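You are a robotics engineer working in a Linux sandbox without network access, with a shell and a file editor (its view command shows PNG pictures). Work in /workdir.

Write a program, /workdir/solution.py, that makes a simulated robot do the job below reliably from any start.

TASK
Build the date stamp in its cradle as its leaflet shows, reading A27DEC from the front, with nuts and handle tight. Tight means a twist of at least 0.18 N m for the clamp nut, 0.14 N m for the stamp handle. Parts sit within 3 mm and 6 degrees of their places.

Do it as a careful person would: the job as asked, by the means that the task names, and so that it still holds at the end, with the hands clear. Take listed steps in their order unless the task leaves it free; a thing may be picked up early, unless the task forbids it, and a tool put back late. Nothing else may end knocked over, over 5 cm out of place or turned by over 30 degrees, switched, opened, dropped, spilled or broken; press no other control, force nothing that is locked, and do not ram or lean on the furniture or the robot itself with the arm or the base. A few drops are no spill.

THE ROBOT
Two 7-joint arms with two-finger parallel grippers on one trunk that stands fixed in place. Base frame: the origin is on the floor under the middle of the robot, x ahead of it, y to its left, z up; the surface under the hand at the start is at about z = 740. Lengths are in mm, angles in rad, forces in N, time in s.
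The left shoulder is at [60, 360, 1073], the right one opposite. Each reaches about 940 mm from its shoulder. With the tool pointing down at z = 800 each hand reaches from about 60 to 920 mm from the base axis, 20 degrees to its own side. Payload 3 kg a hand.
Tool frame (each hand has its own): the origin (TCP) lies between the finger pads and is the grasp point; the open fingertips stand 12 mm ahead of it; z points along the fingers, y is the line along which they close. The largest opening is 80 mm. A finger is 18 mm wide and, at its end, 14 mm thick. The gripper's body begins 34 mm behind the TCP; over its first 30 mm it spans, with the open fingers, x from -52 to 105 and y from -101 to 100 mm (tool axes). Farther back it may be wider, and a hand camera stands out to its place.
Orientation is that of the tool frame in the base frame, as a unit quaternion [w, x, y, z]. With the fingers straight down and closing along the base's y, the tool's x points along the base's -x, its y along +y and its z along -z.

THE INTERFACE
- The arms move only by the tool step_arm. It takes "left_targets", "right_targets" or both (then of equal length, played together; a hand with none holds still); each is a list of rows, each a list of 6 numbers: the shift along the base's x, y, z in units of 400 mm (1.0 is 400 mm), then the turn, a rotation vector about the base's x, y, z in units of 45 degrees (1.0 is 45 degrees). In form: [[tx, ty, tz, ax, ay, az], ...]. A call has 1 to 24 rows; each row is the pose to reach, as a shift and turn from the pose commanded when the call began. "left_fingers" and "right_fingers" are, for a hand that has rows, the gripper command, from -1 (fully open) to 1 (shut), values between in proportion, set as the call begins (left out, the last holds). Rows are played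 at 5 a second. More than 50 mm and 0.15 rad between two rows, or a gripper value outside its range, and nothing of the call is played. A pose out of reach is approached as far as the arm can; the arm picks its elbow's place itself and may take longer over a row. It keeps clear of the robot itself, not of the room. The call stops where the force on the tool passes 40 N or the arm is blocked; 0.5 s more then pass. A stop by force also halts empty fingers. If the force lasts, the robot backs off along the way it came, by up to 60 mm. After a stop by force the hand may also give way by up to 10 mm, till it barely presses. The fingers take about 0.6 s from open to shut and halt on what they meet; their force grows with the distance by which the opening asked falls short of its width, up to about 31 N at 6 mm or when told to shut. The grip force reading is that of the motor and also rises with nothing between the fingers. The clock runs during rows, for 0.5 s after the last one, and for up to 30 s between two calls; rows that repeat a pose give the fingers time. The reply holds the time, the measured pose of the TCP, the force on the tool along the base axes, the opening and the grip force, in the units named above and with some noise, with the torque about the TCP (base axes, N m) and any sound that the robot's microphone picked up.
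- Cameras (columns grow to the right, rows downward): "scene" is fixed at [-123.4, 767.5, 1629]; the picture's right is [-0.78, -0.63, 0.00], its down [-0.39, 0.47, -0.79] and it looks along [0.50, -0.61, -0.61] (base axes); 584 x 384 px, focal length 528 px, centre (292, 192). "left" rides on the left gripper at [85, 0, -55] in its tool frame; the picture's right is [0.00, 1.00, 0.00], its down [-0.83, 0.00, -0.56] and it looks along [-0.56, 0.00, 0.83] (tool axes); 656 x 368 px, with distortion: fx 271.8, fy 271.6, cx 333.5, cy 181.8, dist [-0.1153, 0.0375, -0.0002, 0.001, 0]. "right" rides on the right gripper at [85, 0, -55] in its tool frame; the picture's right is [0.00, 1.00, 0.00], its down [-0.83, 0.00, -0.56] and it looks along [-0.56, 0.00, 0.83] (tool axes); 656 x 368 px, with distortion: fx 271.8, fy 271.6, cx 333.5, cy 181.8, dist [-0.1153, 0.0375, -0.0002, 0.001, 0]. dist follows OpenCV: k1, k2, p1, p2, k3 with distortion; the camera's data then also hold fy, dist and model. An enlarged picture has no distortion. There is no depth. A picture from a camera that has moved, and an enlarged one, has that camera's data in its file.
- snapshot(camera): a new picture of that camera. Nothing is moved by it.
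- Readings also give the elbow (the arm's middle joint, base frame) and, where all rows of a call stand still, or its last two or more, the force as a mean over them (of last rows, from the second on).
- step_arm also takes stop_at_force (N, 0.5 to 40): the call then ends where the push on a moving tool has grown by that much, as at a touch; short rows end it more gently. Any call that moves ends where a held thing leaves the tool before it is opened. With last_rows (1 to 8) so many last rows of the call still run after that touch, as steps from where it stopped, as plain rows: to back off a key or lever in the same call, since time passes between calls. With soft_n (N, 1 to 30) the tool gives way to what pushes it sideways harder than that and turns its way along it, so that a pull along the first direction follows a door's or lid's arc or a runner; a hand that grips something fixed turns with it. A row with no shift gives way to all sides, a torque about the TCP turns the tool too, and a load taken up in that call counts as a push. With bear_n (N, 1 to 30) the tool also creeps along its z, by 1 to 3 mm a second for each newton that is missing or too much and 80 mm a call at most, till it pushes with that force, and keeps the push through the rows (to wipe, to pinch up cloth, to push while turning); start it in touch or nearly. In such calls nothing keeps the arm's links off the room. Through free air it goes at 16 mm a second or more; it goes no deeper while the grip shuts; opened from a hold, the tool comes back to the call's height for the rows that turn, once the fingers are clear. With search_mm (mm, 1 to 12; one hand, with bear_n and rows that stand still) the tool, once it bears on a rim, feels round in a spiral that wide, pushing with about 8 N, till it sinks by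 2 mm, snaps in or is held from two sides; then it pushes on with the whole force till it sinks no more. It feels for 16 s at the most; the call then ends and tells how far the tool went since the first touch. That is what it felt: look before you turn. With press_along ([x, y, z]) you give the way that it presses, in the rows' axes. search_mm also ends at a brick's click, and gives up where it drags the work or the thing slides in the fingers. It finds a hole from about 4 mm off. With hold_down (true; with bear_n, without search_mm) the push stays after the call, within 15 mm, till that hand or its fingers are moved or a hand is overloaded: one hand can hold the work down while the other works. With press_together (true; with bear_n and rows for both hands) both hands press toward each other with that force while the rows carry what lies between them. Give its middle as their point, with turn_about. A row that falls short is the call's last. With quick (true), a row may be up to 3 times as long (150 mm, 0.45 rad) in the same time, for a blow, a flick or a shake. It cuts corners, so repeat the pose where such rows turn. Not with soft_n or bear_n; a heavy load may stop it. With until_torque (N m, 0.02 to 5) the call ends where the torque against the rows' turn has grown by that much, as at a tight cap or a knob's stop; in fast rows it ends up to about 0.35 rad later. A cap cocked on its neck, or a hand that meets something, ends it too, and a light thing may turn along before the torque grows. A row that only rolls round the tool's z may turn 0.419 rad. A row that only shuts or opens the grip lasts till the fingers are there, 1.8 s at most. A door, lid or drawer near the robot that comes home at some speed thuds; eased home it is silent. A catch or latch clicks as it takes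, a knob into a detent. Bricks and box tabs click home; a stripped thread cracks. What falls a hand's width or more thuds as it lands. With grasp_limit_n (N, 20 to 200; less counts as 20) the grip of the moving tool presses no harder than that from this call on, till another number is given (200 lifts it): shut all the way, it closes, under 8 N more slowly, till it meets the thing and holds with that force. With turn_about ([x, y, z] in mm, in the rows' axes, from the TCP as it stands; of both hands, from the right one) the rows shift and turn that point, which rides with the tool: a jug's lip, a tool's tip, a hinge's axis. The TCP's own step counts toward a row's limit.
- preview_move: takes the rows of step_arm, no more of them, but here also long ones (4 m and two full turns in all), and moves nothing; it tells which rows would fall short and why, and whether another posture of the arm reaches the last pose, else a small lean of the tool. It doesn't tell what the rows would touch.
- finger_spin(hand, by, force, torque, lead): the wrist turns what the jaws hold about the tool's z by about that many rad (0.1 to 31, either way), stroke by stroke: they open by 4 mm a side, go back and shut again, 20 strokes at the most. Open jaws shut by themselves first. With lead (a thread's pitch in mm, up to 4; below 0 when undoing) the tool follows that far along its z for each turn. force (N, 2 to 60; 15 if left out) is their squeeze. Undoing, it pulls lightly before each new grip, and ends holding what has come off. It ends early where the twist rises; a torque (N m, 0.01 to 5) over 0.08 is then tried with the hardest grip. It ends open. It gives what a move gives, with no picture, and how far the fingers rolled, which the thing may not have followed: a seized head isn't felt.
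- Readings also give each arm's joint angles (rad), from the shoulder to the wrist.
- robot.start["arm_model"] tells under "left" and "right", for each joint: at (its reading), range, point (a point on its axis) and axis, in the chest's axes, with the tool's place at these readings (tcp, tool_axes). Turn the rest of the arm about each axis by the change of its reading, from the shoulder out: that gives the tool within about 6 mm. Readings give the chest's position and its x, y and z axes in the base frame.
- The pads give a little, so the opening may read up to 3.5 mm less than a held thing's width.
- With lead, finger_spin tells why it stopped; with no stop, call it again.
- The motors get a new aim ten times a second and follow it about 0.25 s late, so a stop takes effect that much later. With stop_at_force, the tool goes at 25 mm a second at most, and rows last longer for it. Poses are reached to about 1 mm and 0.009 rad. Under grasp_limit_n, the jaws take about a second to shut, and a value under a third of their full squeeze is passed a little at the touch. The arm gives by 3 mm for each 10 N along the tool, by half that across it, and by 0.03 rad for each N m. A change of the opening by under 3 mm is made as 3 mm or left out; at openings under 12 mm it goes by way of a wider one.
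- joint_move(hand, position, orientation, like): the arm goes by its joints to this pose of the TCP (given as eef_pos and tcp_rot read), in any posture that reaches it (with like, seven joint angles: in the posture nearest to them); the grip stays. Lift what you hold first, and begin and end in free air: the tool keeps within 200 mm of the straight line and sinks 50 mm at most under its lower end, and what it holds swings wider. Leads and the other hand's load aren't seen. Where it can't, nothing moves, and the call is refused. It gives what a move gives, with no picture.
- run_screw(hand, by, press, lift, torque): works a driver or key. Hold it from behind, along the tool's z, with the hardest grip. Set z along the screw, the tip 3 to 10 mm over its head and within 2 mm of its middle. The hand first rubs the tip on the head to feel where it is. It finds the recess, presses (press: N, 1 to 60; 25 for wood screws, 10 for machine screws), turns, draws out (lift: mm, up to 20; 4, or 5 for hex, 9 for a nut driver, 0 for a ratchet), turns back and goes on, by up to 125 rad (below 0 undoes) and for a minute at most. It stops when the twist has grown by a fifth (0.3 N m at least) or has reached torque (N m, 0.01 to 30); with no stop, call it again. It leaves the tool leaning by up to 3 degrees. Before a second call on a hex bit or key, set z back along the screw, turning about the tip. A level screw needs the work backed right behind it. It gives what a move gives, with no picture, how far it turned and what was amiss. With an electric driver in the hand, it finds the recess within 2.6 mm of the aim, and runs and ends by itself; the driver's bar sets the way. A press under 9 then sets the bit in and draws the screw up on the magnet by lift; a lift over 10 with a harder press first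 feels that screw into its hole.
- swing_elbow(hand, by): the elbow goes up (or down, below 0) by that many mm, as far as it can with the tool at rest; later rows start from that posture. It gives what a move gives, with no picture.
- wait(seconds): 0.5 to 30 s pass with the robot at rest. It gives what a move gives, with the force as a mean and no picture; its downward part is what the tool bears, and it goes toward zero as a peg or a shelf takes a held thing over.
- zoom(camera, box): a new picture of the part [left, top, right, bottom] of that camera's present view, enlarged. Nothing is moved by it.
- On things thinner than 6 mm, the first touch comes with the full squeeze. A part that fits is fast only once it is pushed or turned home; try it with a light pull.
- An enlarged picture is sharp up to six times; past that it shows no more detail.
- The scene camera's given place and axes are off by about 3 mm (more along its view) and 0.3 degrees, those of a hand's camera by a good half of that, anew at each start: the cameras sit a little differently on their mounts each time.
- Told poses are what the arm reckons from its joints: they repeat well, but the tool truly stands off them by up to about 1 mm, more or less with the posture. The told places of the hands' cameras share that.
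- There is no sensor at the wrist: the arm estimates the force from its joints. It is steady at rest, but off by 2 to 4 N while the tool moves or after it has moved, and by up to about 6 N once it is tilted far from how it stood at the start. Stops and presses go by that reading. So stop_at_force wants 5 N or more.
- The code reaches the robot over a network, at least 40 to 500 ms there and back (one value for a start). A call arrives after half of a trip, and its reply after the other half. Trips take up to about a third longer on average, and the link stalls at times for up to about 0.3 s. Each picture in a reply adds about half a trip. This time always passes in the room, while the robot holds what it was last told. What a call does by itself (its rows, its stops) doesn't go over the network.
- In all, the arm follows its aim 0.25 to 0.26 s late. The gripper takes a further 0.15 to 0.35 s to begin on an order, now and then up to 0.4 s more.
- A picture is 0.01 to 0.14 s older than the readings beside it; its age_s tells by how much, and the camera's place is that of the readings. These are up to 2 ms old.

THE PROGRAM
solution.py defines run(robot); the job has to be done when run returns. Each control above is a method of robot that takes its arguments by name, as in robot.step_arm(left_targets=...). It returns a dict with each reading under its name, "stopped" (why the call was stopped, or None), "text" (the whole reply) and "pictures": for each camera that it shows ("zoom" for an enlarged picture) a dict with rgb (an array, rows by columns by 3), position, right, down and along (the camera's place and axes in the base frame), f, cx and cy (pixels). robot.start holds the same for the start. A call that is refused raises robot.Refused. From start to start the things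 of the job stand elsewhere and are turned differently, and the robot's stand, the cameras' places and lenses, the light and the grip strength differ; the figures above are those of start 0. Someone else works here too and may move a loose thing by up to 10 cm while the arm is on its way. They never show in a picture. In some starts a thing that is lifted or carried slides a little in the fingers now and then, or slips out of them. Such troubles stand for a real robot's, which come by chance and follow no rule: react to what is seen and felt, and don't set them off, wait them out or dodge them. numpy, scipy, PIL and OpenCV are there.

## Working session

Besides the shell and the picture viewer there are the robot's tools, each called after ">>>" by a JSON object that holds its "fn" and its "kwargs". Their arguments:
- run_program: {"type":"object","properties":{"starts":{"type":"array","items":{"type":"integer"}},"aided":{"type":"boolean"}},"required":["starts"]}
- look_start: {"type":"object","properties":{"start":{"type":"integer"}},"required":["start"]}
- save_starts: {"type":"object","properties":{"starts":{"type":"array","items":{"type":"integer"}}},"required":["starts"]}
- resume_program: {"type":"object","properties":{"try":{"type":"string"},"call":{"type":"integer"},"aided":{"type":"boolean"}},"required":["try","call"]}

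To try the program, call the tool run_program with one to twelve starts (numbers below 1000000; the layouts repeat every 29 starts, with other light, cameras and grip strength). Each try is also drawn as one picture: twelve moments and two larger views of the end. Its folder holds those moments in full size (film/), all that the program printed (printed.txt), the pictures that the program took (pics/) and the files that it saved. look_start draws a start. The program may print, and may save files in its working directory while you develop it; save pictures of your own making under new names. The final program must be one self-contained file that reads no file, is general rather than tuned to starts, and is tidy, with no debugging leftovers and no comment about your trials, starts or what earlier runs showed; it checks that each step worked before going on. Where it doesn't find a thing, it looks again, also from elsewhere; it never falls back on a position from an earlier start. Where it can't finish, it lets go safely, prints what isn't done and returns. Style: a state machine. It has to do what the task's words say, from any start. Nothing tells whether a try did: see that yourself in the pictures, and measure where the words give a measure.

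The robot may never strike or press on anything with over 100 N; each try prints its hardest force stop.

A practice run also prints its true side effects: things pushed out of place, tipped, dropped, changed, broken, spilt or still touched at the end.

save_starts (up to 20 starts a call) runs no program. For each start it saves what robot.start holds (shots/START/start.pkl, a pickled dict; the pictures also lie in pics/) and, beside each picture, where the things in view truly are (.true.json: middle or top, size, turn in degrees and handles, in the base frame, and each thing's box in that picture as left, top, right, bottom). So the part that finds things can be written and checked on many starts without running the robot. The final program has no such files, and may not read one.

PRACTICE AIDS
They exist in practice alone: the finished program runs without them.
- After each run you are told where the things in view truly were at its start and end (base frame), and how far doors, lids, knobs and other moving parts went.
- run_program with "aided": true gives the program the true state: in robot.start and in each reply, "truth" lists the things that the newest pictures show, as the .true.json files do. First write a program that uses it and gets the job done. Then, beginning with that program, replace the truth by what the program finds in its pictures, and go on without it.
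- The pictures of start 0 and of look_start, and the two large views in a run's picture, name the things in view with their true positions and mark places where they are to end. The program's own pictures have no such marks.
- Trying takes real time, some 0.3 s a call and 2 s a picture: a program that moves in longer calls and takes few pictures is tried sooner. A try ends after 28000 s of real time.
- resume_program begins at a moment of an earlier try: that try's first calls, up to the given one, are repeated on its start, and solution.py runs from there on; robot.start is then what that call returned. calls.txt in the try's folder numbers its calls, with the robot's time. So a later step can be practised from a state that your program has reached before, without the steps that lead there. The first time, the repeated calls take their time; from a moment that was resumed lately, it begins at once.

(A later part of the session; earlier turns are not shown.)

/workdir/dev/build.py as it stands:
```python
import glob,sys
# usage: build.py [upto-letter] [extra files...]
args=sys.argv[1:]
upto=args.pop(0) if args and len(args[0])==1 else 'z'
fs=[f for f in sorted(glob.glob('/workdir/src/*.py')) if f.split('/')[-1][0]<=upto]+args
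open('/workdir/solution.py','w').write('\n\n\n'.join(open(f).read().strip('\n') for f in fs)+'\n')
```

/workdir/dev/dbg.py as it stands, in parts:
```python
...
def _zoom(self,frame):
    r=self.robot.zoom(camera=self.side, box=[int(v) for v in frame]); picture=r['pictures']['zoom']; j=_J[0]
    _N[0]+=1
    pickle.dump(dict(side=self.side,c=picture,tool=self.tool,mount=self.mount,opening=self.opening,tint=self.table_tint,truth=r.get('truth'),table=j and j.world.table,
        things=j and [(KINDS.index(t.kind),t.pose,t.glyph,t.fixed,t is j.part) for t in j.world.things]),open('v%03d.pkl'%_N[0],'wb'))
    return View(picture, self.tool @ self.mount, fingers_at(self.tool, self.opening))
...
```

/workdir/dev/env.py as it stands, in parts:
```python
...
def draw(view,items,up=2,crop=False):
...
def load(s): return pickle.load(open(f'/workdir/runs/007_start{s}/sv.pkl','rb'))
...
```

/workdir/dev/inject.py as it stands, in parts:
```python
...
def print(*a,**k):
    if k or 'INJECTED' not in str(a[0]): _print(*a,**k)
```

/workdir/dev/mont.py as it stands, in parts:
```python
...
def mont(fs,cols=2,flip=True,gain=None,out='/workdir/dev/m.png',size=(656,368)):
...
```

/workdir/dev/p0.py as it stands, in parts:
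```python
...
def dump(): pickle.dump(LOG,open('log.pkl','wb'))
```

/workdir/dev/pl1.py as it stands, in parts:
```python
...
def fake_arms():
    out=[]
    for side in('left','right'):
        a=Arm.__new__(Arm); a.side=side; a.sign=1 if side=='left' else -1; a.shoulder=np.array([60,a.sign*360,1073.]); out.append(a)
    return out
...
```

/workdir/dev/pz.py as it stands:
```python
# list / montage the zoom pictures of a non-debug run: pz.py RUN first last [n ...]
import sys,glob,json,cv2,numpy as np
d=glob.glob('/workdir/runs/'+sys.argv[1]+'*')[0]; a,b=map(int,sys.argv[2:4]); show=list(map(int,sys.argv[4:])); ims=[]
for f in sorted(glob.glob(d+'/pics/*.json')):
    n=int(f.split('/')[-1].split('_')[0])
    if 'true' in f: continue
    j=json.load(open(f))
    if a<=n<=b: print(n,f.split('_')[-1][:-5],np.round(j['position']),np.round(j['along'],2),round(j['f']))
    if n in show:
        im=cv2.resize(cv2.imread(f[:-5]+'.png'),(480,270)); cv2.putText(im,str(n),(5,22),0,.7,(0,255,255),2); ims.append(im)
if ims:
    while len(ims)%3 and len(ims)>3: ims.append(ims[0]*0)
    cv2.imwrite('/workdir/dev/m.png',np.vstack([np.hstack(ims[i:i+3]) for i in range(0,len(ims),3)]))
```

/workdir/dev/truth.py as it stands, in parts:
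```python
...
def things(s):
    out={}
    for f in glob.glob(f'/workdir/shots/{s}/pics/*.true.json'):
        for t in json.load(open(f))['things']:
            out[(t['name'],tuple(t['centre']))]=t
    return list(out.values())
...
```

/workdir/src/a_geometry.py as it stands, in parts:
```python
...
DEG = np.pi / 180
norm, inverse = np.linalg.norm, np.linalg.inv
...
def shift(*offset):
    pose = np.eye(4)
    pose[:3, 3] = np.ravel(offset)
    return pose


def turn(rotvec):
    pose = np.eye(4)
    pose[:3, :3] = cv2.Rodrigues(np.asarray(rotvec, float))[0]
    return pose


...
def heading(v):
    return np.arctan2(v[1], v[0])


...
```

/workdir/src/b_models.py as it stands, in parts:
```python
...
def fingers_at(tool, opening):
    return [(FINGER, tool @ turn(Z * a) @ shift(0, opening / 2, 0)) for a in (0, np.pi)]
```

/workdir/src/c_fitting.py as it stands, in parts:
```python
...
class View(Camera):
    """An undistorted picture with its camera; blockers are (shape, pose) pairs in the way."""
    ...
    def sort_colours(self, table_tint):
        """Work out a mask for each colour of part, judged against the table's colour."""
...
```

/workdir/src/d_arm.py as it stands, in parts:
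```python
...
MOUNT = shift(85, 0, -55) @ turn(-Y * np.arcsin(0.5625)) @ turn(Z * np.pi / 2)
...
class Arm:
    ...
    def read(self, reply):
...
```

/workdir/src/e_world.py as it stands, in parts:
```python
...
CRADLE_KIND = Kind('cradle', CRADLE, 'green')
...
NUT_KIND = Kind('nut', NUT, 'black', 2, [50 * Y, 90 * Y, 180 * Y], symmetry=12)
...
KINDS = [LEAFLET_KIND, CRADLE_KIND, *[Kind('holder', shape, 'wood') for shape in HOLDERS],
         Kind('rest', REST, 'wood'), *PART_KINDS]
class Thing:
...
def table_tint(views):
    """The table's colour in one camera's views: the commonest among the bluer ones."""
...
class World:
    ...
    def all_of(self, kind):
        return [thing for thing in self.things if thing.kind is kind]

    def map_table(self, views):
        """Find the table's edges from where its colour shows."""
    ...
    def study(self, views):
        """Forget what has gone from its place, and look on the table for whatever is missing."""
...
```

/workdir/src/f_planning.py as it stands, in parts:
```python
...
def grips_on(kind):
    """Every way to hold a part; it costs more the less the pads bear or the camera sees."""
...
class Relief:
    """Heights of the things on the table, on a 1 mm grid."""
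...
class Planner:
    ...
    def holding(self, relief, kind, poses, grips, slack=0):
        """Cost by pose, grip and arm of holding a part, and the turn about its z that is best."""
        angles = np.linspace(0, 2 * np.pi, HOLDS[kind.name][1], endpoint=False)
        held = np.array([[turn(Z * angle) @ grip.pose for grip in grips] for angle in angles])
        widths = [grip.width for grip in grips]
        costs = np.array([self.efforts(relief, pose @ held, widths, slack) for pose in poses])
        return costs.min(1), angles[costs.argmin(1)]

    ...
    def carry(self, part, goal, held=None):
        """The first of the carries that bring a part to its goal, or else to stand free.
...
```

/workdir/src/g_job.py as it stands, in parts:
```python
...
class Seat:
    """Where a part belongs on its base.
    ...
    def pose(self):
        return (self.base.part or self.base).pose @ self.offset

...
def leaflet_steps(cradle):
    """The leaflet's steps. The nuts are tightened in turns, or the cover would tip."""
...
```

View /workdir/dev/m.png

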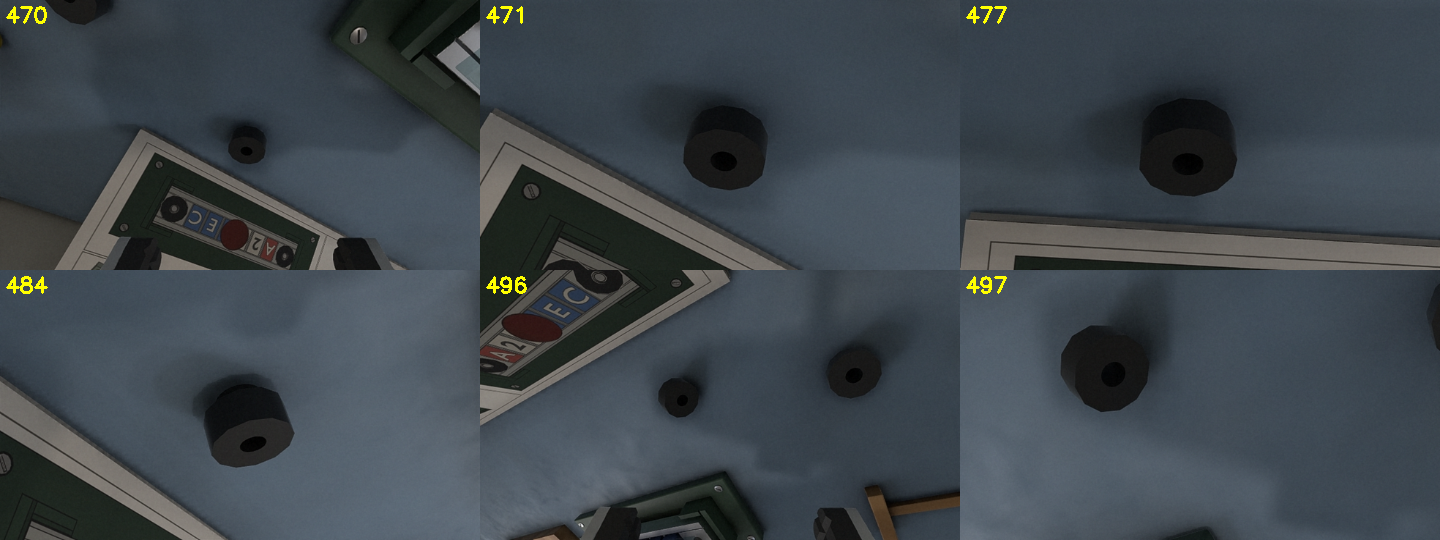

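```bash
cd /workdir && cat dev/sv.py | head -30; cat dev/pl2.py | head -60; cat src/d_arm.py; grep -n "class View" -A32 src/c_fitting.py; grep -n "LEAFLET" -B1 -A12 src/b_models.py | head -60
```

```text
# show saved views with the things drawn: sv.py run n1 n2 ...  (suffix r: raw)
exec(open('/workdir/dev/env.py').read())
def ld(run,n):
    d=glob.glob('/workdir/runs/%s*'%run)[0] if not glob.glob('/workdir/runs/%s'%run) else '/workdir/runs/'+run
    return pickle.load(open('%s/v%03d.pkl'%(d,n),'rb'))
if __name__=='__main__':
    ims=[]
    for a in sys.argv[2:]:
        e=ld(sys.argv[1],int(a.rstrip('rp'))); v=V(e)
        it=[] if a.endswith('r') else [(KINDS[k].shape,p) for k,p,g,f,isp in e['things'] if (isp or not a.endswith('p')) and k>0]
        ims.append(draw(v,it,1))
    mont(ims,2 if len(ims)>1 else 1)
exec(open('dev/pl1.py').read())
def true_world(s):
    w=World(); T=true_things(s)
    cs=[]
    for t in T:
        off={'letter holder':(4,264),'figure holder':(-116,264),'cover rest':(-36,-271)}.get(t['name'])
        if off and ((np.subtract(t['centre'][:2],off)-(586,-74))%50==0).all(): cs.append(np.subtract(t['centre'][:2],off))
    c=np.median(cs,0) if s!=22 else np.array([586,-24]); w.table=np.array([[c[0]-243,c[1]-566],[c[0]+415,c[1]+566]]).astype(int)
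    w.things=[Thing(CRADLE_KIND,shift(*c,740)@turn(-Z*np.pi/2)),Thing(LEAFLET_KIND,shift(c[0]+175,c[1]+20,740)@turn(-Z*np.pi/2))]
    for t in T:
        n=t['name']; g=GL.get(n[:-5])
        kind=TYPE_KINDS[GLYPHS[g][0]] if g else KINDS[2] if n=='letter holder' else KINDS[3] if n=='figure holder' else next(k for k in KINDS if n.endswith(k.name))
        ax=X if kind is COVER_KIND and t['tilt']>8 else Y
        th=Thing(kind,shift(t['centre'])@turn(Z*t['yaw']*DEG)@turn(ax*t['tilt']*DEG)@shift(-kind.shape.middle)); th.glyph=g
        if kind is HANDLE_KIND and t['tilt']>45: th.pose=shift(*t['centre'][:2],740)@turn(Z*(t['yaw']+HY)*DEG)@kind.rests[1]
        th.settle(th.centre+Z); w.things.append(th)
    return w
HY=0
def run(s,show=True):
    w=true_world(s); P=Planner(w,fake_arms()); F=w.things[0].pose@shift(0,0,POCKET_Z); out=[]; t0=time.time(); n=0
    cover=w.all_of(COVER_KIND)[0]; todo=[]
    loc=apply(inverse(w.things[0].pose)@cover.pose,COVER.points)
    if (abs(loc[:,:2])<(110,42)).all(1).any(): todo.append(('x',cover,None))
    ghosts=[Thing(FRAME_KIND,F),Thing(COVER_KIND,F@shift(0,0,28)),Thing(NUT_KIND,F@shift(73,0,35)),Thing(NUT_KIND,F@shift(-73,0,35))]
    todo+=[('x'+(t.glyph or t.kind.name[0]),t,None) for t in w.things if t.kind.name in('type','nut','handle') and (t.glyph or 'A') in TEXT and norm(t.centre-F[:3,3])<220 and P.hemmed_in(t,ghosts)]
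    todo+=[('F',w.all_of(FRAME_KIND)[0],F)]+[(g,next(t for t in w.things if t.glyph==g),F@shift((i-2.5)*SLOT_PITCH,0,TYPE_Z)) for i,g in enumerate(TEXT) if any(t.glyph==g for t in w.things)]+[('c',cover,F@shift(0,0,COVER_Z))]
    todo+=[('n',t,F@shift(x,0,35)) for t,x in zip(w.all_of(NUT_KIND),(-73,73))]+[('h',w.all_of(HANDLE_KIND)[0],F@shift(0,0,35))]
    for name,part,goal in todo:
        txt=name+':'
        for i in range(5):
            c=P.carry(part,goal); n+=1
            if c is None: txt+='NONE!%s%s'%(part.centre[:2].round(),P.holding(Relief(w,part),part.kind,[part.pose,part.pose if goal is None else goal],grips_on(part.kind))[0].min((1,2))); break
            part.pose=c.start; c2=P.carry(part,goal,(c.arm,c.grip)); c=c2
            a,b=[round(norm(tilt_of(p@c.grip.pose))/DEG) for p in(c.start,c.end)]
            txt+=c.arm.side[0].upper()+('%d/%d'%(a,b) if a or b else '')+('s' if c.grip.width in(6,16) else '')
            part.pose=c.end
            if c.final or goal is None: break
        else: txt+='LOOP!'
        out.append(txt)
    print(s,F[:2,3].round(),n,'%.0fs'%(time.time()-t0),' '.join(out),flush=True)
if __name__=='__main__':
    for s in map(int,sys.argv[1:]): run(s)
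# ---------------------------------------------------------------------------
# An arm with its gripper and its camera
# ---------------------------------------------------------------------------

DOWN = turn(Y * np.pi)
MOUNT = shift(85, 0, -55) @ turn(-Y * np.arcsin(0.5625)) @ turn(Z * np.pi / 2)
WIDE_FRAME = (70, 0, 586, 290)   # the part of a hand's picture that the gripper leaves free
ROW_UNITS = np.repeat([400, 45 * DEG], 3)
WIDEST = 80.0
UPPER_ARM, FOREARM, FOREARM_CRANK = 326.6, 392.7, 12.1 * DEG
WRIST_OFFSET, TOOL_LENGTH = 88.0, 207.0
ROLL_MIDDLE = -45 * DEG          # middle of the last joint's range


def tool_pose(position, yaw=0.0, tilt=(0, 0, 0)):
    return shift(position) @ turn(tilt) @ turn(Z * yaw) @ DOWN


def tilt_of(tool):
    """Rotation vector from straight down to the way that the fingers point."""
    axis = np.cross(-Z, tool[:3, 2])
    return unit(axis) * np.arctan2(norm(axis), -tool[2, 2])


def withdrawn(tool, distance):
    """A pose moved upward in the plane of its pads, so that they slide clear of a part."""
    return shift(distance * unit(Z - tool[2, 1] * tool[:3, 1])) @ tool


def ramp(value, easy, limit):
    """A cost that is 0 on the easy side, rises to 1 at the limit and is infinite past it."""
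    share = np.maximum((value - easy) / (limit - easy), 0)
    return np.where(share > 1, np.inf, share ** 2)


class Arm:
    def __init__(self, robot, side):
        self.robot, self.side = robot, side
        self.sign = 1 if side == 'left' else -1
        chest = shift(robot.start['chest position'])
        chest[:3, :3] = np.transpose(robot.start['chest axes'])
        self.shoulder = apply(chest, robot.start['arm_model'][side]['point'][0])
        self.home = tool_pose((380, self.sign * 370, 1100))
        self.lens = robot.snapshot(camera=side)['pictures'][side]
        self.mount, self.table_tint = MOUNT, None
        self.read(robot.start)

    def read(self, reply):
        def reading(name):
            return np.array(reply[f'{self.side}_{name}'], float)

        self.tool = shift(reading('eef_pos'))
        self.tool[:3, :3] = Rotation.from_quat(np.roll(reading('tcp_rot'), -1)).as_matrix()
        self.joints = reading('joint angles')
        self.opening = float(reading('grip_width'))
        return reply

    def posture(self, tools):
        """With the elbow up: the arm's stretch, the wrist's downward bend and its roll."""
        x, z = tools[..., :3, 0], tools[..., :3, 2]
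        hub = tools[..., :3, 3] - TOOL_LENGTH * z - self.shoulder
        out = forward = unit(np.cross(z, np.cross(Z, hub)))
        for _ in range(3):
            wrist = hub - WRIST_OFFSET * out
            stretch = norm(wrist, axis=-1, keepdims=True)
            cosine = (FOREARM ** 2 + stretch ** 2 - UPPER_ARM ** 2) / (2 * FOREARM * stretch)
            dip = np.arccos(np.minimum(cosine, 1)) + FOREARM_CRANK - np.arcsin(unit(wrist)[..., 2:])
            ahead = unit(wrist * [1, 1, 0])
            forearm = ahead * np.cos(dip) - Z * np.sin(dip)
            # A nearly straight wrist leaves a sideways lean to the elbow.
            forearm += forward * np.maximum(0.45 - dot(forearm, forward), 0)[..., None]
            out = unit(forearm - z * dot(forearm, z)[..., None])
        bend = np.arcsin(np.clip(-dot(z, ahead * np.sin(dip) + Z * np.cos(dip)), -1, 1))
        roll = self.sign * np.arctan2(dot(x, np.cross(z, out)), -dot(x, out))
        return stretch[..., 0], bend, ROLL_MIDDLE + wrap(roll - ROLL_MIDDLE)

    def strain(self, tools, slack=0.0):
        """How near tool poses are to the arm's limits; infinite for those out of reach."""
        stretch, bend, roll = self.posture(tools)
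        return (1.5 * ramp(stretch - slack, 650, 710) + ramp(stretch + slack, 380, 300)
                + 4 * ramp(bend / DEG + slack, 22, -22)
                + ramp((abs(roll - ROLL_MIDDLE) - 2 * np.minimum(bend, 0)) / DEG - slack, 100, 150)
                + ramp(self.sign * tools[..., 1, 3] + slack, -150, -230))

    def rolled(self, tool, angle):
        """A pose turned about the tool's z till the wrist is at an angle from its middle."""
        return tool @ turn(Z * (angle + self.sign * (self.posture(tool)[2] - ROLL_MIDDLE)))

    def elbow(self, tools):
        """About how far out to its own side the elbow may swing at tool poses."""
        hub = tools[..., :3, 3] - TOOL_LENGTH * tools[..., :3, 2] - self.shoulder
        lean = abs(dot(tools[..., :3, 2], unit(np.cross(Z, hub))))
        return self.shoulder + 0.45 * hub + 150 * self.sign * Y * lean[..., None]

    def coordinates(self, tool, roll=ROLL_MIDDLE):
        """Position, tilt and yaw of a tool pose; the yaw is the one nearest to a wrist angle."""
        position, tilt = tool[:3, 3], tilt_of(tool)
        near = heading(position - self.shoulder)
        near += self.sign * (roll - self.posture(tool_pose(position, near, tilt))[2])
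        return np.r_[position, tilt, near + wrap(heading(-(turn(-tilt) @ tool)[:3, 0]) - near)]

    def path(self, waypoints, step=40.0, angle=0.13):
        """Evenly spaced poses through the waypoints, turning the way that the wrist allows."""
        poses, a = [], self.coordinates(self.tool, self.joints[6])
        for waypoint in waypoints:
            b = self.coordinates(waypoint)
            if abs(wrap(b[6] - a[6])) < 0.3 and norm(b[:2] - a[:2]) < 20:
                b[6] = a[6] + wrap(b[6] - a[6])
            count = int(np.ceil(max(norm(b[:3] - a[:3]) / step, norm(b[3:] - a[3:]) / angle, 1)))
            poses += [tool_pose(c[:3], c[6], c[3:6]) for c in np.linspace(a, b, count + 1)[1:]]
            poses.append(waypoint)
            a = b
        return poses

    def rows(self, poses):
        rows = [(step_between(self.tool, pose) / ROW_UNITS).tolist() for pose in poses]
        return {f'{self.side}_targets': rows}

    def play(self, poses, opening=None, **options):
        """Go through poses, a row each; returns why the arm was stopped, or None."""
        if opening is not None:
            options[f'{self.side}_fingers'] = float(np.clip(1 - 2 * opening / WIDEST, -1, 1))
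        for first in range(0, len(poses), 23):
            part = poses[first:first + 23]
            stopped = self.read(self.robot.step_arm(**self.rows(part), **options))['stopped']
            miss = step_between(part[-1], self.tool)
            if stopped or norm(miss[:3]) > 8 or norm(miss[3:]) > 0.06:
                return stopped or 'the arm fell short'
        return None

    def move(self, *waypoints, step=40.0, **options):
        return self.play(self.path(waypoints, step), **options)

    def swing_to(self, target):
        """Go through free air in stages by the joints; the elbow stays up and off the walls."""
        for tool in self.path([target], step=200, angle=0.8)[:-1]:
            like = self.joints * [0, 1, 0, 1, 0, 1, 0] + [0.1, 0, -0.1, 0, 0, 0, 0]
            like[0] -= self.sign * heading(apply(tool, -TOOL_LENGTH * Z) - self.shoulder)
            like[5:] = self.posture(tool)[1:]
            in_reach = self.strain(tool, 8) < np.inf
            stopped = self.by_joints(tool, like) if in_reach else self.move(tool)
            if stopped:
                return stopped
        return None

    def by_joints(self, tool, like):
        orientation = np.roll(Rotation.from_matrix(tool[:3, :3]).as_quat(), 1)
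        try:
            return self.read(self.robot.joint_move(
                hand=self.side, position=tool[:3, 3].tolist(), orientation=orientation.tolist(),
                like=like.tolist()))['stopped']
        except self.robot.Refused:
            return self.move(tool)

    def set_fingers(self, opening):
        self.play([self.tool] * 5, opening, grasp_limit_n=100)

    def zoom(self, frame):
        picture = self.robot.zoom(camera=self.side, box=[int(v) for v in frame])['pictures']['zoom']
        return View(picture, self.tool @ self.mount, fingers_at(self.tool, self.opening))

    def look_around(self):
        return self.zoom(WIDE_FRAME).sort_colours(self.table_tint)

    def look_at(self, points):
        """An enlarged view that just takes in the points."""
        lens = self.lens
        local = apply(inverse(self.tool @ self.mount), points)
        flat = np.clip(local[:, :2] / np.maximum(local[:, 2:], 20), -1.4, 1.4)
        r2 = (flat ** 2).sum(1, keepdims=True)
        uv = flat * (1 + lens['dist'][0] * r2 + lens['dist'][1] * r2 ** 2) * lens['f']
        size = np.array(lens['rgb'].shape[1::-1])
        uv = np.clip(uv + (lens['cx'], lens['cy']), 0, size)
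        half = size / 2 * np.clip((np.ptp(uv, axis=0) / size).max(), 1 / 6, 1)
        middle = np.clip((uv.min(0) + uv.max(0)) / 2, half, size - half)
        return self.zoom(np.r_[middle - half, middle + half])

    def calibrate(self):
        """Find how the camera sits on the gripper from pictures of the two open fingers."""
        fingers = [pose for _, pose in fingers_at(np.eye(4), self.opening)]
        pieces = [(apply(pose, p), colour) for pose in fingers for p, colour in FINGER.pieces]
        views = [self.look_at(apply(self.tool @ pose, box((-14, 14), (-4, 28), (-24, 16))))
                 for pose in fingers]
        for view in views:
            view.blockers = []
        eye = shift(self.mount[:3, 3])
        pair = Shape([(apply(inverse(eye), p), colour) for p, colour in pieces], spacing=0.6)
        seen, score = fit(pair, self.tool @ eye, views, freedom((2.5, 2.5, 2.5), (0.2, 0.2, 0.2)))
        if score > 0.5:
            self.mount = eye @ inverse(seen) @ self.tool @ self.mount
        return score > 0.5
58:class View(Camera):
59-    """An undistorted picture with its camera; blockers are (shape, pose) pairs in the way."""
60-
61-    def __init__(self, picture, pose, blockers=()):
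62-        rgb = np.float32(picture['rgb'])
63-        super().__init__(pose, picture['f'], (picture['cx'] - 0.5, picture['cy'] - 0.5),
64-                         rgb.shape[1::-1])
65-        self.blockers = list(blockers)
66-        self.tone = blur(np.log(rgb + 40), 0.7)
67-        self.light = blur(rgb, 0.7)
68-        self.grain = 1.5 * np.median(norm(self.tone[::3, 2:] - self.tone[::3, :-2], axis=2)) / 2
69-        red, green, blue = cv2.split(np.log(blur(rgb, 1) + 4))
70-        self.tints = np.dstack([red - blue, green - (red + blue) / 2, (red + green + blue) / 3])
71-        self.paint = {}
72-
73-    def behind(self, blockers):
74-        view = copy.copy(self)
75-        view.blockers = self.blockers + list(blockers)
76-        return view
77-
78-    def shows(self, points, margin=3):
79-        seen = self.inside(self.project(points), margin)
80-        for shape, pose in self.blockers:
81-            back = inverse(pose)
82-            eye = apply(back, self.eye)
83-            rays = apply(back, points) - eye
84-            near = seen & (norm(np.cross(unit(rays), shape.middle - eye), axis=1) < shape.radius)
85-            if near.any():
86-                seen[near] = shape.cast(eye, unit(rays[near]))[0] > norm(rays[near], axis=1) - 0.5
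87-        return seen
88-
89-    def sort_colours(self, table_tint):
90-        """Work out a mask for each colour of part, judged against the table's colour."""
135-NUT, HANDLE, FINGER = nut_shape(), handle_shape(), finger_shape()
136:REST, LEAFLET = rest_shape(), leaflet_shape()
137-HOLDERS = [Shape([(box((-x, x), (-28, 28), (0, 18)), 'wood')], spacing=3) for x in (100, 80)]
138-TYPES = {colour: type_shape(colour) for colour in ('red', 'white', 'blue')}
139-GLYPH_PICTURES = {glyph: glyph_picture(strokes) for glyph, (_, strokes) in GLYPHS.items()}
140-
141-
142-@functools.lru_cache(maxsize=None)
143-def frame_with(glyphs):
144-    """The frame as one body with the types that are set in it."""
145-    types = [(TYPES[GLYPHS[glyph][0]].pieces[0][0] + slot, glyph)
146-             for glyph, slot in zip(TEXT, SLOTS) if glyph in glyphs]
147-    return Shape(FRAME.pieces + types)
148-
```

```bash
cd /workdir && cat dev/env.py; cat dev/pl1.py | head -20; grep -n "def leaflet_shape" -A14 src/b_models.py
cat > dev/rp.py <<'E'
# rebuild a world from the pictures of a non-debug run
import sys; ARGS=sys.argv[1:]; sys.argv=sys.argv[:1]
__name__='x'
exec(open('dev/pl2.py').read())
import json
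def pic(run,n):
    f=glob.glob('runs/%s/pics/%03d_zoom.json'%(run,n))[0]; j=json.load(open(f)); j['rgb']=cv2.imread(f[:-5]+'.png')[...,::-1]
    T=shift(j['position']); T[:3,:3]=np.transpose([j['right'],j['down'],j['along']])
    u,_,vt=np.linalg.svd(T[:3,:3]); T[:3,:3]=u@vt
    return View(j,T,fingers_at(T@inverse(MOUNT),80))
def zooms(run): return sorted(int(f.split('/')[-1].split('_')[0]) for f in glob.glob('runs/%s/pics/*_zoom.json'%run))
def survey(run):
    vs=[v for v in (pic(run,n) for n in zooms(run)[:16]) if abs(v.eye[2]-1140)<6 and v.f<400][:8]; w=World(); views=[]; w.tints=[]
    for own in (vs[:4],vs[4:]):
        t=table_tint(own); w.tints.append(t); views+=[v.sort_colours(t) for v in own]
    w.map_table(views); w.study(views); return w,views
def desc(t): return '%s %s %s %.2f'%(t.kind.name,t.glyph,np.r_[t.pose[:3,3],heading(t.pose[:3,0])/DEG,np.arccos(np.clip(t.pose[2,2],-1,1))/DEG].round(1),t.score)
E
cat > dev/t1.py <<'E'
exec(open('dev/rp.py').read())
w,views=survey('042_start134')
print(w.table)
for t in w.things: print(desc(t))
pickle.dump([(KINDS.index(t.kind),t.pose,t.glyph) for t in w.things]+[w.table],open('dev/w134.pkl','wb'))
vs=[views[2],views[6],pic('042_start134',470),pic('042_start134',512)]
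mont([draw(v,[(t.shape,t.pose) for t in w.things],1) for v in vs],2)
E
python3 dev/t1.py
```

```text
import glob,pickle,sys,time
sys.path.insert(0,'/workdir/dev')
from mont import mont
for _f in sorted(glob.glob('/workdir/src/*.py')): exec(compile(open(_f).read(),_f,'exec'))
np.set_printoptions(suppress=True,precision=2,linewidth=170)
from scipy.optimize import least_squares
def draw(view,items,up=2,crop=False):
    im=cv2.resize(view.rgb[...,::-1],None,fx=up,fy=up,interpolation=cv2.INTER_CUBIC)
    im=np.clip(im*min(3,230/np.percentile(im,99.5)),0,255).astype(np.uint8); al=[]
    for shape,pose in items:
        o=Outline(shape,pose,view,3000)
        for u in (view.project(apply(pose,o.points))+.5)*up-.5:
            al.append(u); x,y=np.rint(u).astype(int); im[y:y+(2 if up>1 else 1),x:x+(2 if up>1 else 1)]=(255,0,255)
    if crop and al:
        lo=np.maximum(np.min(al,0)-30,0).astype(int); hi=(np.max(al,0)+30).astype(int); im=im[lo[1]:hi[1],lo[0]:hi[0]]
    return im
def told_tool(r,h):
    q=r[h+'_tcp_rot']; T=shift(r[h+'_eef_pos']); T[:3,:3]=Rotation.from_quat([*q[1:],q[0]]).as_matrix(); return T
def ortho(view,T,w,h,res):
    a,b=np.meshgrid((np.arange(w)-(w-1)/2)*res,-(np.arange(h)-(h-1)/2)*res)
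    return sample(view.rgb,view.project(apply(T,np.dstack([a,b,0*a]))),cv2.BORDER_CONSTANT)[...,::-1].copy()
def pts(shape,corners,idx):
    s=shape.samples[idx]; a=corners[s[:,0].astype(int)]; b=corners[s[:,1].astype(int)]
    return a+(b-a)*s[:,4:]
def corners_of(m): return np.vstack([p for p,_ in m[0]]+list(m[1]))
def measure(make,par,fixed,poses,views,free,reaches=(6,4,3,2,2),spacing=1.5,sig=1.):
    """fit shape parameters, each view with its own small pose change"""
    par=dict(par); names=[k for k in par if k not in fixed]; par0=dict(par); nf=len(free); x=np.zeros(len(names)+nf*len(views))
    def un(x):
        p=dict(par0); p.update({k:par0[k]+x[i] for i,k in enumerate(names)})
        return p,[moved(T,x[len(names)+nf*i:][:nf]@free) for i,T in enumerate(poses)]
    for reach in reaches:
        par,P=un(x); sh=Shape(*make(**par),spacing=spacing)
        M=[]
        for T,v in zip(P,views):
            o=Outline(sh,T,v,1500); M.append((o,*o.match(T,reach)))
        def res(x):
            p,P=un(x); c=corners_of(make(**p)); r=[]
            for T,(o,uv,ac,w) in zip(P,M):
                e=((o.view.project(apply(T,pts(sh,c,o.index)))-uv)*ac).sum(1); s=.35*reach
                r.append(w*np.sign(e)*s*np.sqrt(np.log1p((e/s)**2)))
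            return np.r_[np.concatenate(r),x[:len(names)]/sig,x[len(names):]*2]
        s=least_squares(res,x,method='lm',max_nfev=8*(len(x)+1),diff_step=None); x=s.x
    par,P=un(x); sh=Shape(*make(**par),spacing=spacing)
    sd=np.sqrt(np.diag(np.linalg.inv(s.jac.T@s.jac)))
    print(' '.join('%s=%.2f(%.2f)'%(k,par[k],sd[i]) for i,k in enumerate(names)))
    print('support',np.array([support(sh,T,[v]) for T,v in zip(P,views)]))
    return sh,P,par
SV=[1,3,5,7,8,10,16,17,18,21,22,26]
def load(s): return pickle.load(open(f'/workdir/runs/007_start{s}/sv.pkl','rb'))
GL={'letter a':'A','letter b':'B','letter c':'C','letter d':'D','letter e':'E','figure two':'2','figure three':'3','figure four':'4','figure seven':'7'}
K=np.array([1,1,1,57.3,57.3,57.3])
def desc(T): return np.r_[T[:3,3],heading(T[:3,0])/DEG,turn_between(turn(Z*heading(T[:3,0])),T)[:2]/DEG]
def V(e,mount=None):
    v=View(e['c'],e['tool']@(e['mount'] if mount is None else mount),fingers_at(e['tool'],e['opening'])); v.rgb=e['c']['rgb']; return v
def measure2(make,par,fixed,groups,free,reaches=(8,6,4,3,2,2),spacing=1.,sig=1.,jit=.12):
    """groups: (pose, views); views of a group share the pose up to a small jitter"""
    names=[k for k in par if k not in fixed]; par0=dict(par); nf=len(free); views=[v for _,vs in groups for v in vs]; gi=[i for i,(_,vs) in enumerate(groups) for v in vs]
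    n0=len(names); n1=n0+nf*len(groups); x=np.zeros(n1+3*len(views))
    def un(x):
        p=dict(par0); p.update({k:par0[k]+x[i] for i,k in enumerate(names)})
        return p,[shift(x[n1+3*j:][:3]*jit)@moved(groups[g][0],x[n0+nf*g:][:nf]@free) for j,g in enumerate(gi)]
    for reach in reaches:
        par,P=un(x); sh=Shape(*make(**par),spacing=spacing); M=[]
        for T,v in zip(P,views):
            o=Outline(sh,T,v,1500); M.append((o,*o.match(T,reach)))
        def res(x):
            p,P=un(x); c=corners_of(make(**p)); r=[]
            for T,(o,uv,ac,w) in zip(P,M):
                e=((o.view.project(apply(T,pts(sh,c,o.index)))-uv)*ac).sum(1); s=.35*reach
                r.append(.4*w*np.sign(e)*s*np.sqrt(np.log1p((e/s)**2)))
            return np.r_[np.concatenate(r),x[:n0]/sig,x[n0:]]
        s=least_squares(res,x,method='trf',max_nfev=8); x=s.x
    par,P=un(x); sh=Shape(*make(**par),spacing=spacing)
    sd=np.sqrt(np.diag(np.linalg.inv(s.jac.T@s.jac)))
    print(' '.join('%s=%.2f(%.2f)'%(k,par[k],sd[i]) for i,k in enumerate(names)))
    print('support',np.array([support(sh,T,[v]) for T,v in zip(P,views)]),'jitter',np.abs(x[n1:]).max()*jit)
    return sh,P,par
def geo0(tag):
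    cal=pickle.load(open('/workdir/dev/cal0.pkl','rb'))
    return cal,[e for e in pickle.load(open('/workdir/runs/006_start0/geo.pkl','rb')) if e['tag']==tag]
def camera_pose(picture):
    u, _, vt = np.linalg.svd(np.c_[picture['right'], picture['down'], picture['along']])
    pose = shift(picture['position'])
    pose[:3, :3] = u @ vt
    return pose


exec(open('dev/env.py').read())
from truth import things as true_things
def fake_arms():
    out=[]
    for side in('left','right'):
        a=Arm.__new__(Arm); a.side=side; a.sign=1 if side=='left' else -1; a.shoulder=np.array([60,a.sign*360,1073.]); out.append(a)
    return out
def survey_views(f):
    d=pickle.load(open(f,'rb')); E=d['shots']; vs=[V(e) for e in E]
    for h in ('left','right'):
        mine=[v for v,e in zip(vs,E) if e['side']==h]; t=table_tint(mine)
        for v in mine: v.sort_colours(t)
    return vs,d['truth']
104:def leaflet_shape():
105-    """The leaflet on its stand, with its origin in the middle of its lower edge."""
106-    def wedge(*corners):
107-        return np.array([(x, y, z) for x in (-210, 210) for y, z in corners], float)
108-
109-    return Shape([(wedge((0, 0), (28, 50), (28, 0)), 'print'),
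110-                  (wedge((28, 0), (28, 50), (148, 265), (193, 0)), 'vague')], spacing=6)
111-
112-
113-def glyph_picture(strokes):
114-    """A character drawn on 14 x 20 mm, at 2 px per mm."""
115-    canvas = np.zeros((200, 140), np.uint8)
116-    lines = [np.int32(np.multiply(stroke, (10, -10)) + (70, 100)) for stroke in strokes]
117-    cv2.polylines(canvas, lines, False, 255, 27)
118-    return cv2.resize(canvas, (28, 40), interpolation=cv2.INTER_AREA).astype(np.float32)
[[ 396 -636]
 [1048  496]]
leaflet None [819.3 -48.3 740.  -94.6   0. ] 0.89
cradle None [637.3 -72.6 740.   89.7   0. ] 0.69
holder None [639.8 194.2 740.   90.1   0. ] 0.88
holder None [506.4 112.8 740.   90.9   0. ] 0.86
rest None [ 601.4 -341.7  740.    89.8    0. ] 0.81
frame None [ 514.9 -238.4  740.   170.6    0. ] 0.71
handle None [ 774.9 -354.7  751.5  -44.3   83.7] 0.74
type A [697.8 195.3 740.   77.2   0. ] 0.77
type B [641.  231.  740.  -90.7   0. ] 0.66
type 3 [506.3 132.8 740.  -89.3   0. ] 0.93
type 4 [507.3  92.  740.  -89.6   0. ] 0.91
type 2 [ 699.9  143.4  740.  -158.6    0. ] 0.89
type None [ 456.5   68.9  748.  -137.7   90. ] 0.74
type C [455.1 288.4 740.  141.    0. ] 0.79
type D [ 596.4  317.8  740.  -165.2    0. ] 0.75
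type E [411.3 148.3 740.   42.6   0. ] 0.67
nut None [ 723.  -301.8  740.    -0.2    0. ] 0.79
nut None [ 759.6 -186.   740.    15.3    0. ] 0.81
cover None [500.5 -76.2 744.1  43.    8.8] 0.66Traceback (most recent call last):
  File "/workdir/dev/t1.py", line 7, in <module>
    mont([draw(v,[(t.shape,t.pose) for t in w.things],1) for v in vs],2)
          ~~~~^^^^^^^^^^^^^^^^^^^^^^^^^^^^^^^^^^^^^^^^^^
  File "<string>", line 8, in draw
AttributeError: 'View' object has no attribute 'rgb'
```

View /workdir/dev/m.png

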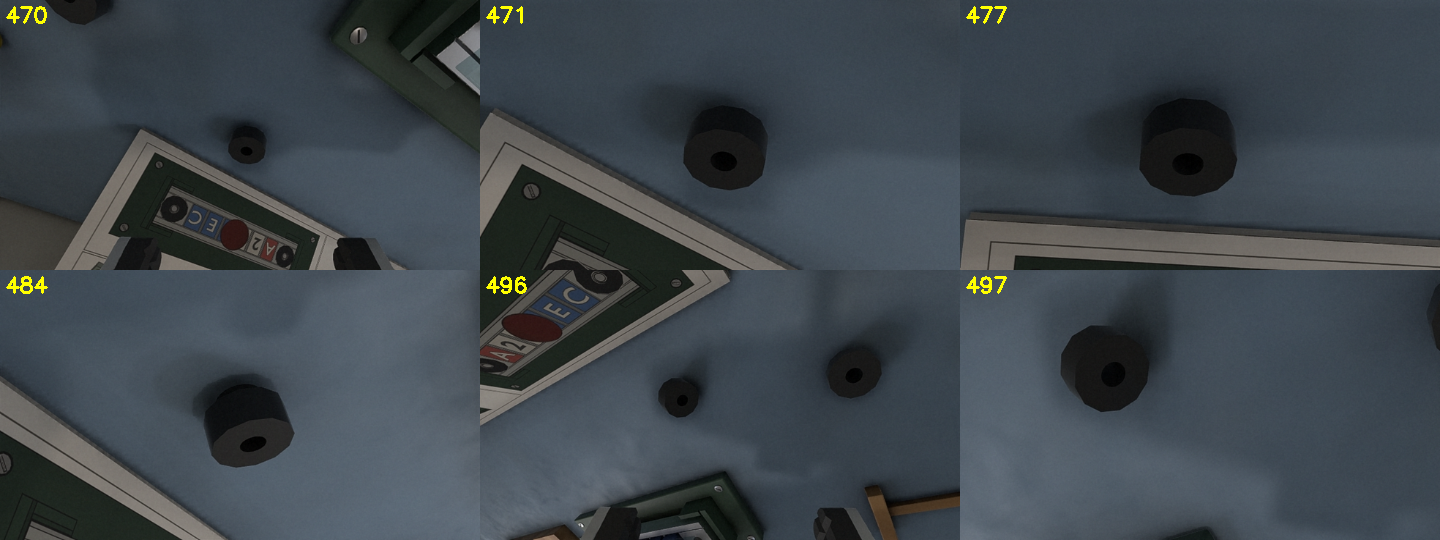

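```bash
cd /workdir && sed -i 's/    return View(j,T,fingers_at(T@inverse(MOUNT),80))/    v=View(j,T,fingers_at(T@inverse(MOUNT),80)); v.rgb=j["rgb"]; return v/' dev/rp.py && cat > dev/t2.py <<'E'
exec(open('dev/rp.py').read())
*T,table=pickle.load(open('dev/w134.pkl','rb')); w=World(); w.table=table
for k,p,g in T: t=Thing(KINDS[k],p); t.glyph=g; w.things.append(t)
P=Planner(w,fake_arms()); cr=Seat('cradle',CRADLE_KIND); cr.part=w.all_of(CRADLE_KIND)[0]
seats=[s.seat for s in leaflet_steps(cr) if s.verb=='fit']
later=[Thing(s.kind,s.pose) for s in seats[:-1]]
nut=w.all_of(NUT_KIND)[1]; p0=nut.pose
for d in ((0,0),(3,0),(0,3),(-3,0),(0,-3)):
  for yaw in (0,10,20):
    nut.pose=shift(*d,0)@p0@turn(Z*yaw*DEG)
    print(d,yaw,[P.holding(Relief(w,nut,b),NUT_KIND,[nut.pose],grips_on(NUT_KIND))[0].min().round(2) for b in ((),later[:8],later)])
nut.pose=p0
for s in seats[:8]:
    t=next(t for t in w.all_of(s.kind) if t.glyph in (s.glyph,None) and not t.fixed); t.pose=s.pose; t.fixed=True
t0=time.time(); c=P.carry(nut,seats[8].pose); print(c and (c.arm.side,c.final,c.grip.pose),time.time()-t0)
vs=[pic('042_start134',n) for n in (470,476,483,496)]
mont([draw(v,[(t.shape,t.pose) for t in w.things],1) for v in vs],2)
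E
python3 dev/t2.py; python3 dev/pz.py 042_start134 380 462 | cut -c1-70
```

```text
(0, 0) 0 [np.float64(0.0), np.float64(0.0), np.float64(0.14)]
(0, 0) 10 [np.float64(0.0), np.float64(0.0), np.float64(0.14)]
(0, 0) 20 [np.float64(0.0), np.float64(0.0), np.float64(0.15)]
(3, 0) 0 [np.float64(0.0), np.float64(0.0), np.float64(0.0)]
(3, 0) 10 [np.float64(0.0), np.float64(0.0), np.float64(0.0)]
(3, 0) 20 [np.float64(0.0), np.float64(0.0), np.float64(0.15)]
(0, 3) 0 [np.float64(0.0), np.float64(0.0), np.float64(0.14)]
(0, 3) 10 [np.float64(0.0), np.float64(0.0), np.float64(0.14)]
(0, 3) 20 [np.float64(0.0), np.float64(0.0), np.float64(0.15)]
(-3, 0) 0 [np.float64(0.0), np.float64(0.0), np.float64(0.14)]
(-3, 0) 10 [np.float64(0.0), np.float64(0.0), np.float64(0.14)]
(-3, 0) 20 [np.float64(0.0), np.float64(0.0), np.float64(0.16)]
(0, -3) 0 [np.float64(0.0), np.float64(0.0), np.float64(0.0)]
(0, -3) 10 [np.float64(0.0), np.float64(0.0), np.float64(0.14)]
(0, -3) 20 [np.float64(0.0), np.float64(0.0), np.float64(0.16)]
('right', np.True_, array([[-1.,  0.,  0.,  0.],
       [ 0.,  1.,  0.,  0.],
       [-0.,  0., -1., 16.],
       [ 0.,  0.,  0.,  1.]])) 0.26198530197143555
382 zoom [401. -78. 944.] [ 0.56  0.   -0.83] 315
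383 zoom [401. -78. 944.] [ 0.56  0.   -0.83] 365
388 zoom [549.   6. 943.] [-0.28 -0.49 -0.82] 315
389 zoom [549.   6. 943.] [-0.28 -0.49 -0.82] 348
392 zoom [564. -25. 865.] [-0.43 -0.37 -0.83] 287
404 zoom [ 566. -193. 1000.] [-0.33  0.44 -0.83] 315
410 zoom [ 389.  -16. 1000.] [ 0.49 -0.28 -0.83] 315
417 zoom [ 629.  -82. 1001.] [-0.56 -0.   -0.83] 315
426 zoom [ 450. -214.  912.] [ 0.28  0.69 -0.67] 315
427 zoom [ 450. -214.  912.] [ 0.28  0.69 -0.67] 377
431 zoom [ 586. -134.  940.] [-0.49  0.29 -0.82] 315
432 zoom [ 586. -134.  940.] [-0.49  0.29 -0.82] 596
443 zoom [561. -23. 864.] [-0.4  -0.4  -0.83] 286
448 zoom [561. -23. 848.] [-0.4  -0.4  -0.82] 248
453 zoom [636.  11. 886.] [ 0.01 -0.57 -0.82] 248
454 zoom [636.  11. 886.] [ 0.01 -0.57 -0.82] 258
460 zoom [636.  10. 912.] [ 0.   -0.56 -0.83] 289
461 zoom [636.  10. 911.] [ 0.   -0.56 -0.83] 1511
```

View /workdir/dev/m.png

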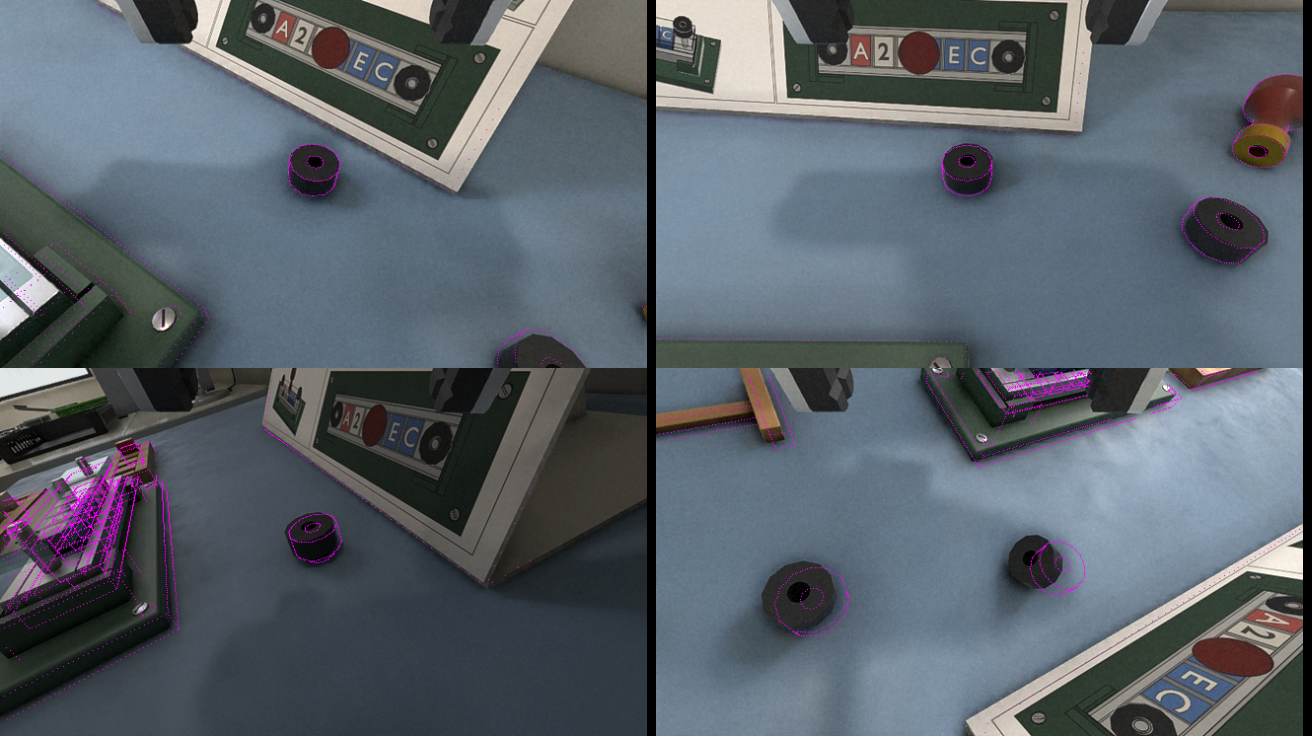

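```bash
cd /workdir && python3 dev/build.py dev/dbg.py; df -h /workdir | tail -1
```

```text
/dev/vda        252G   14G   69G  17% /
```

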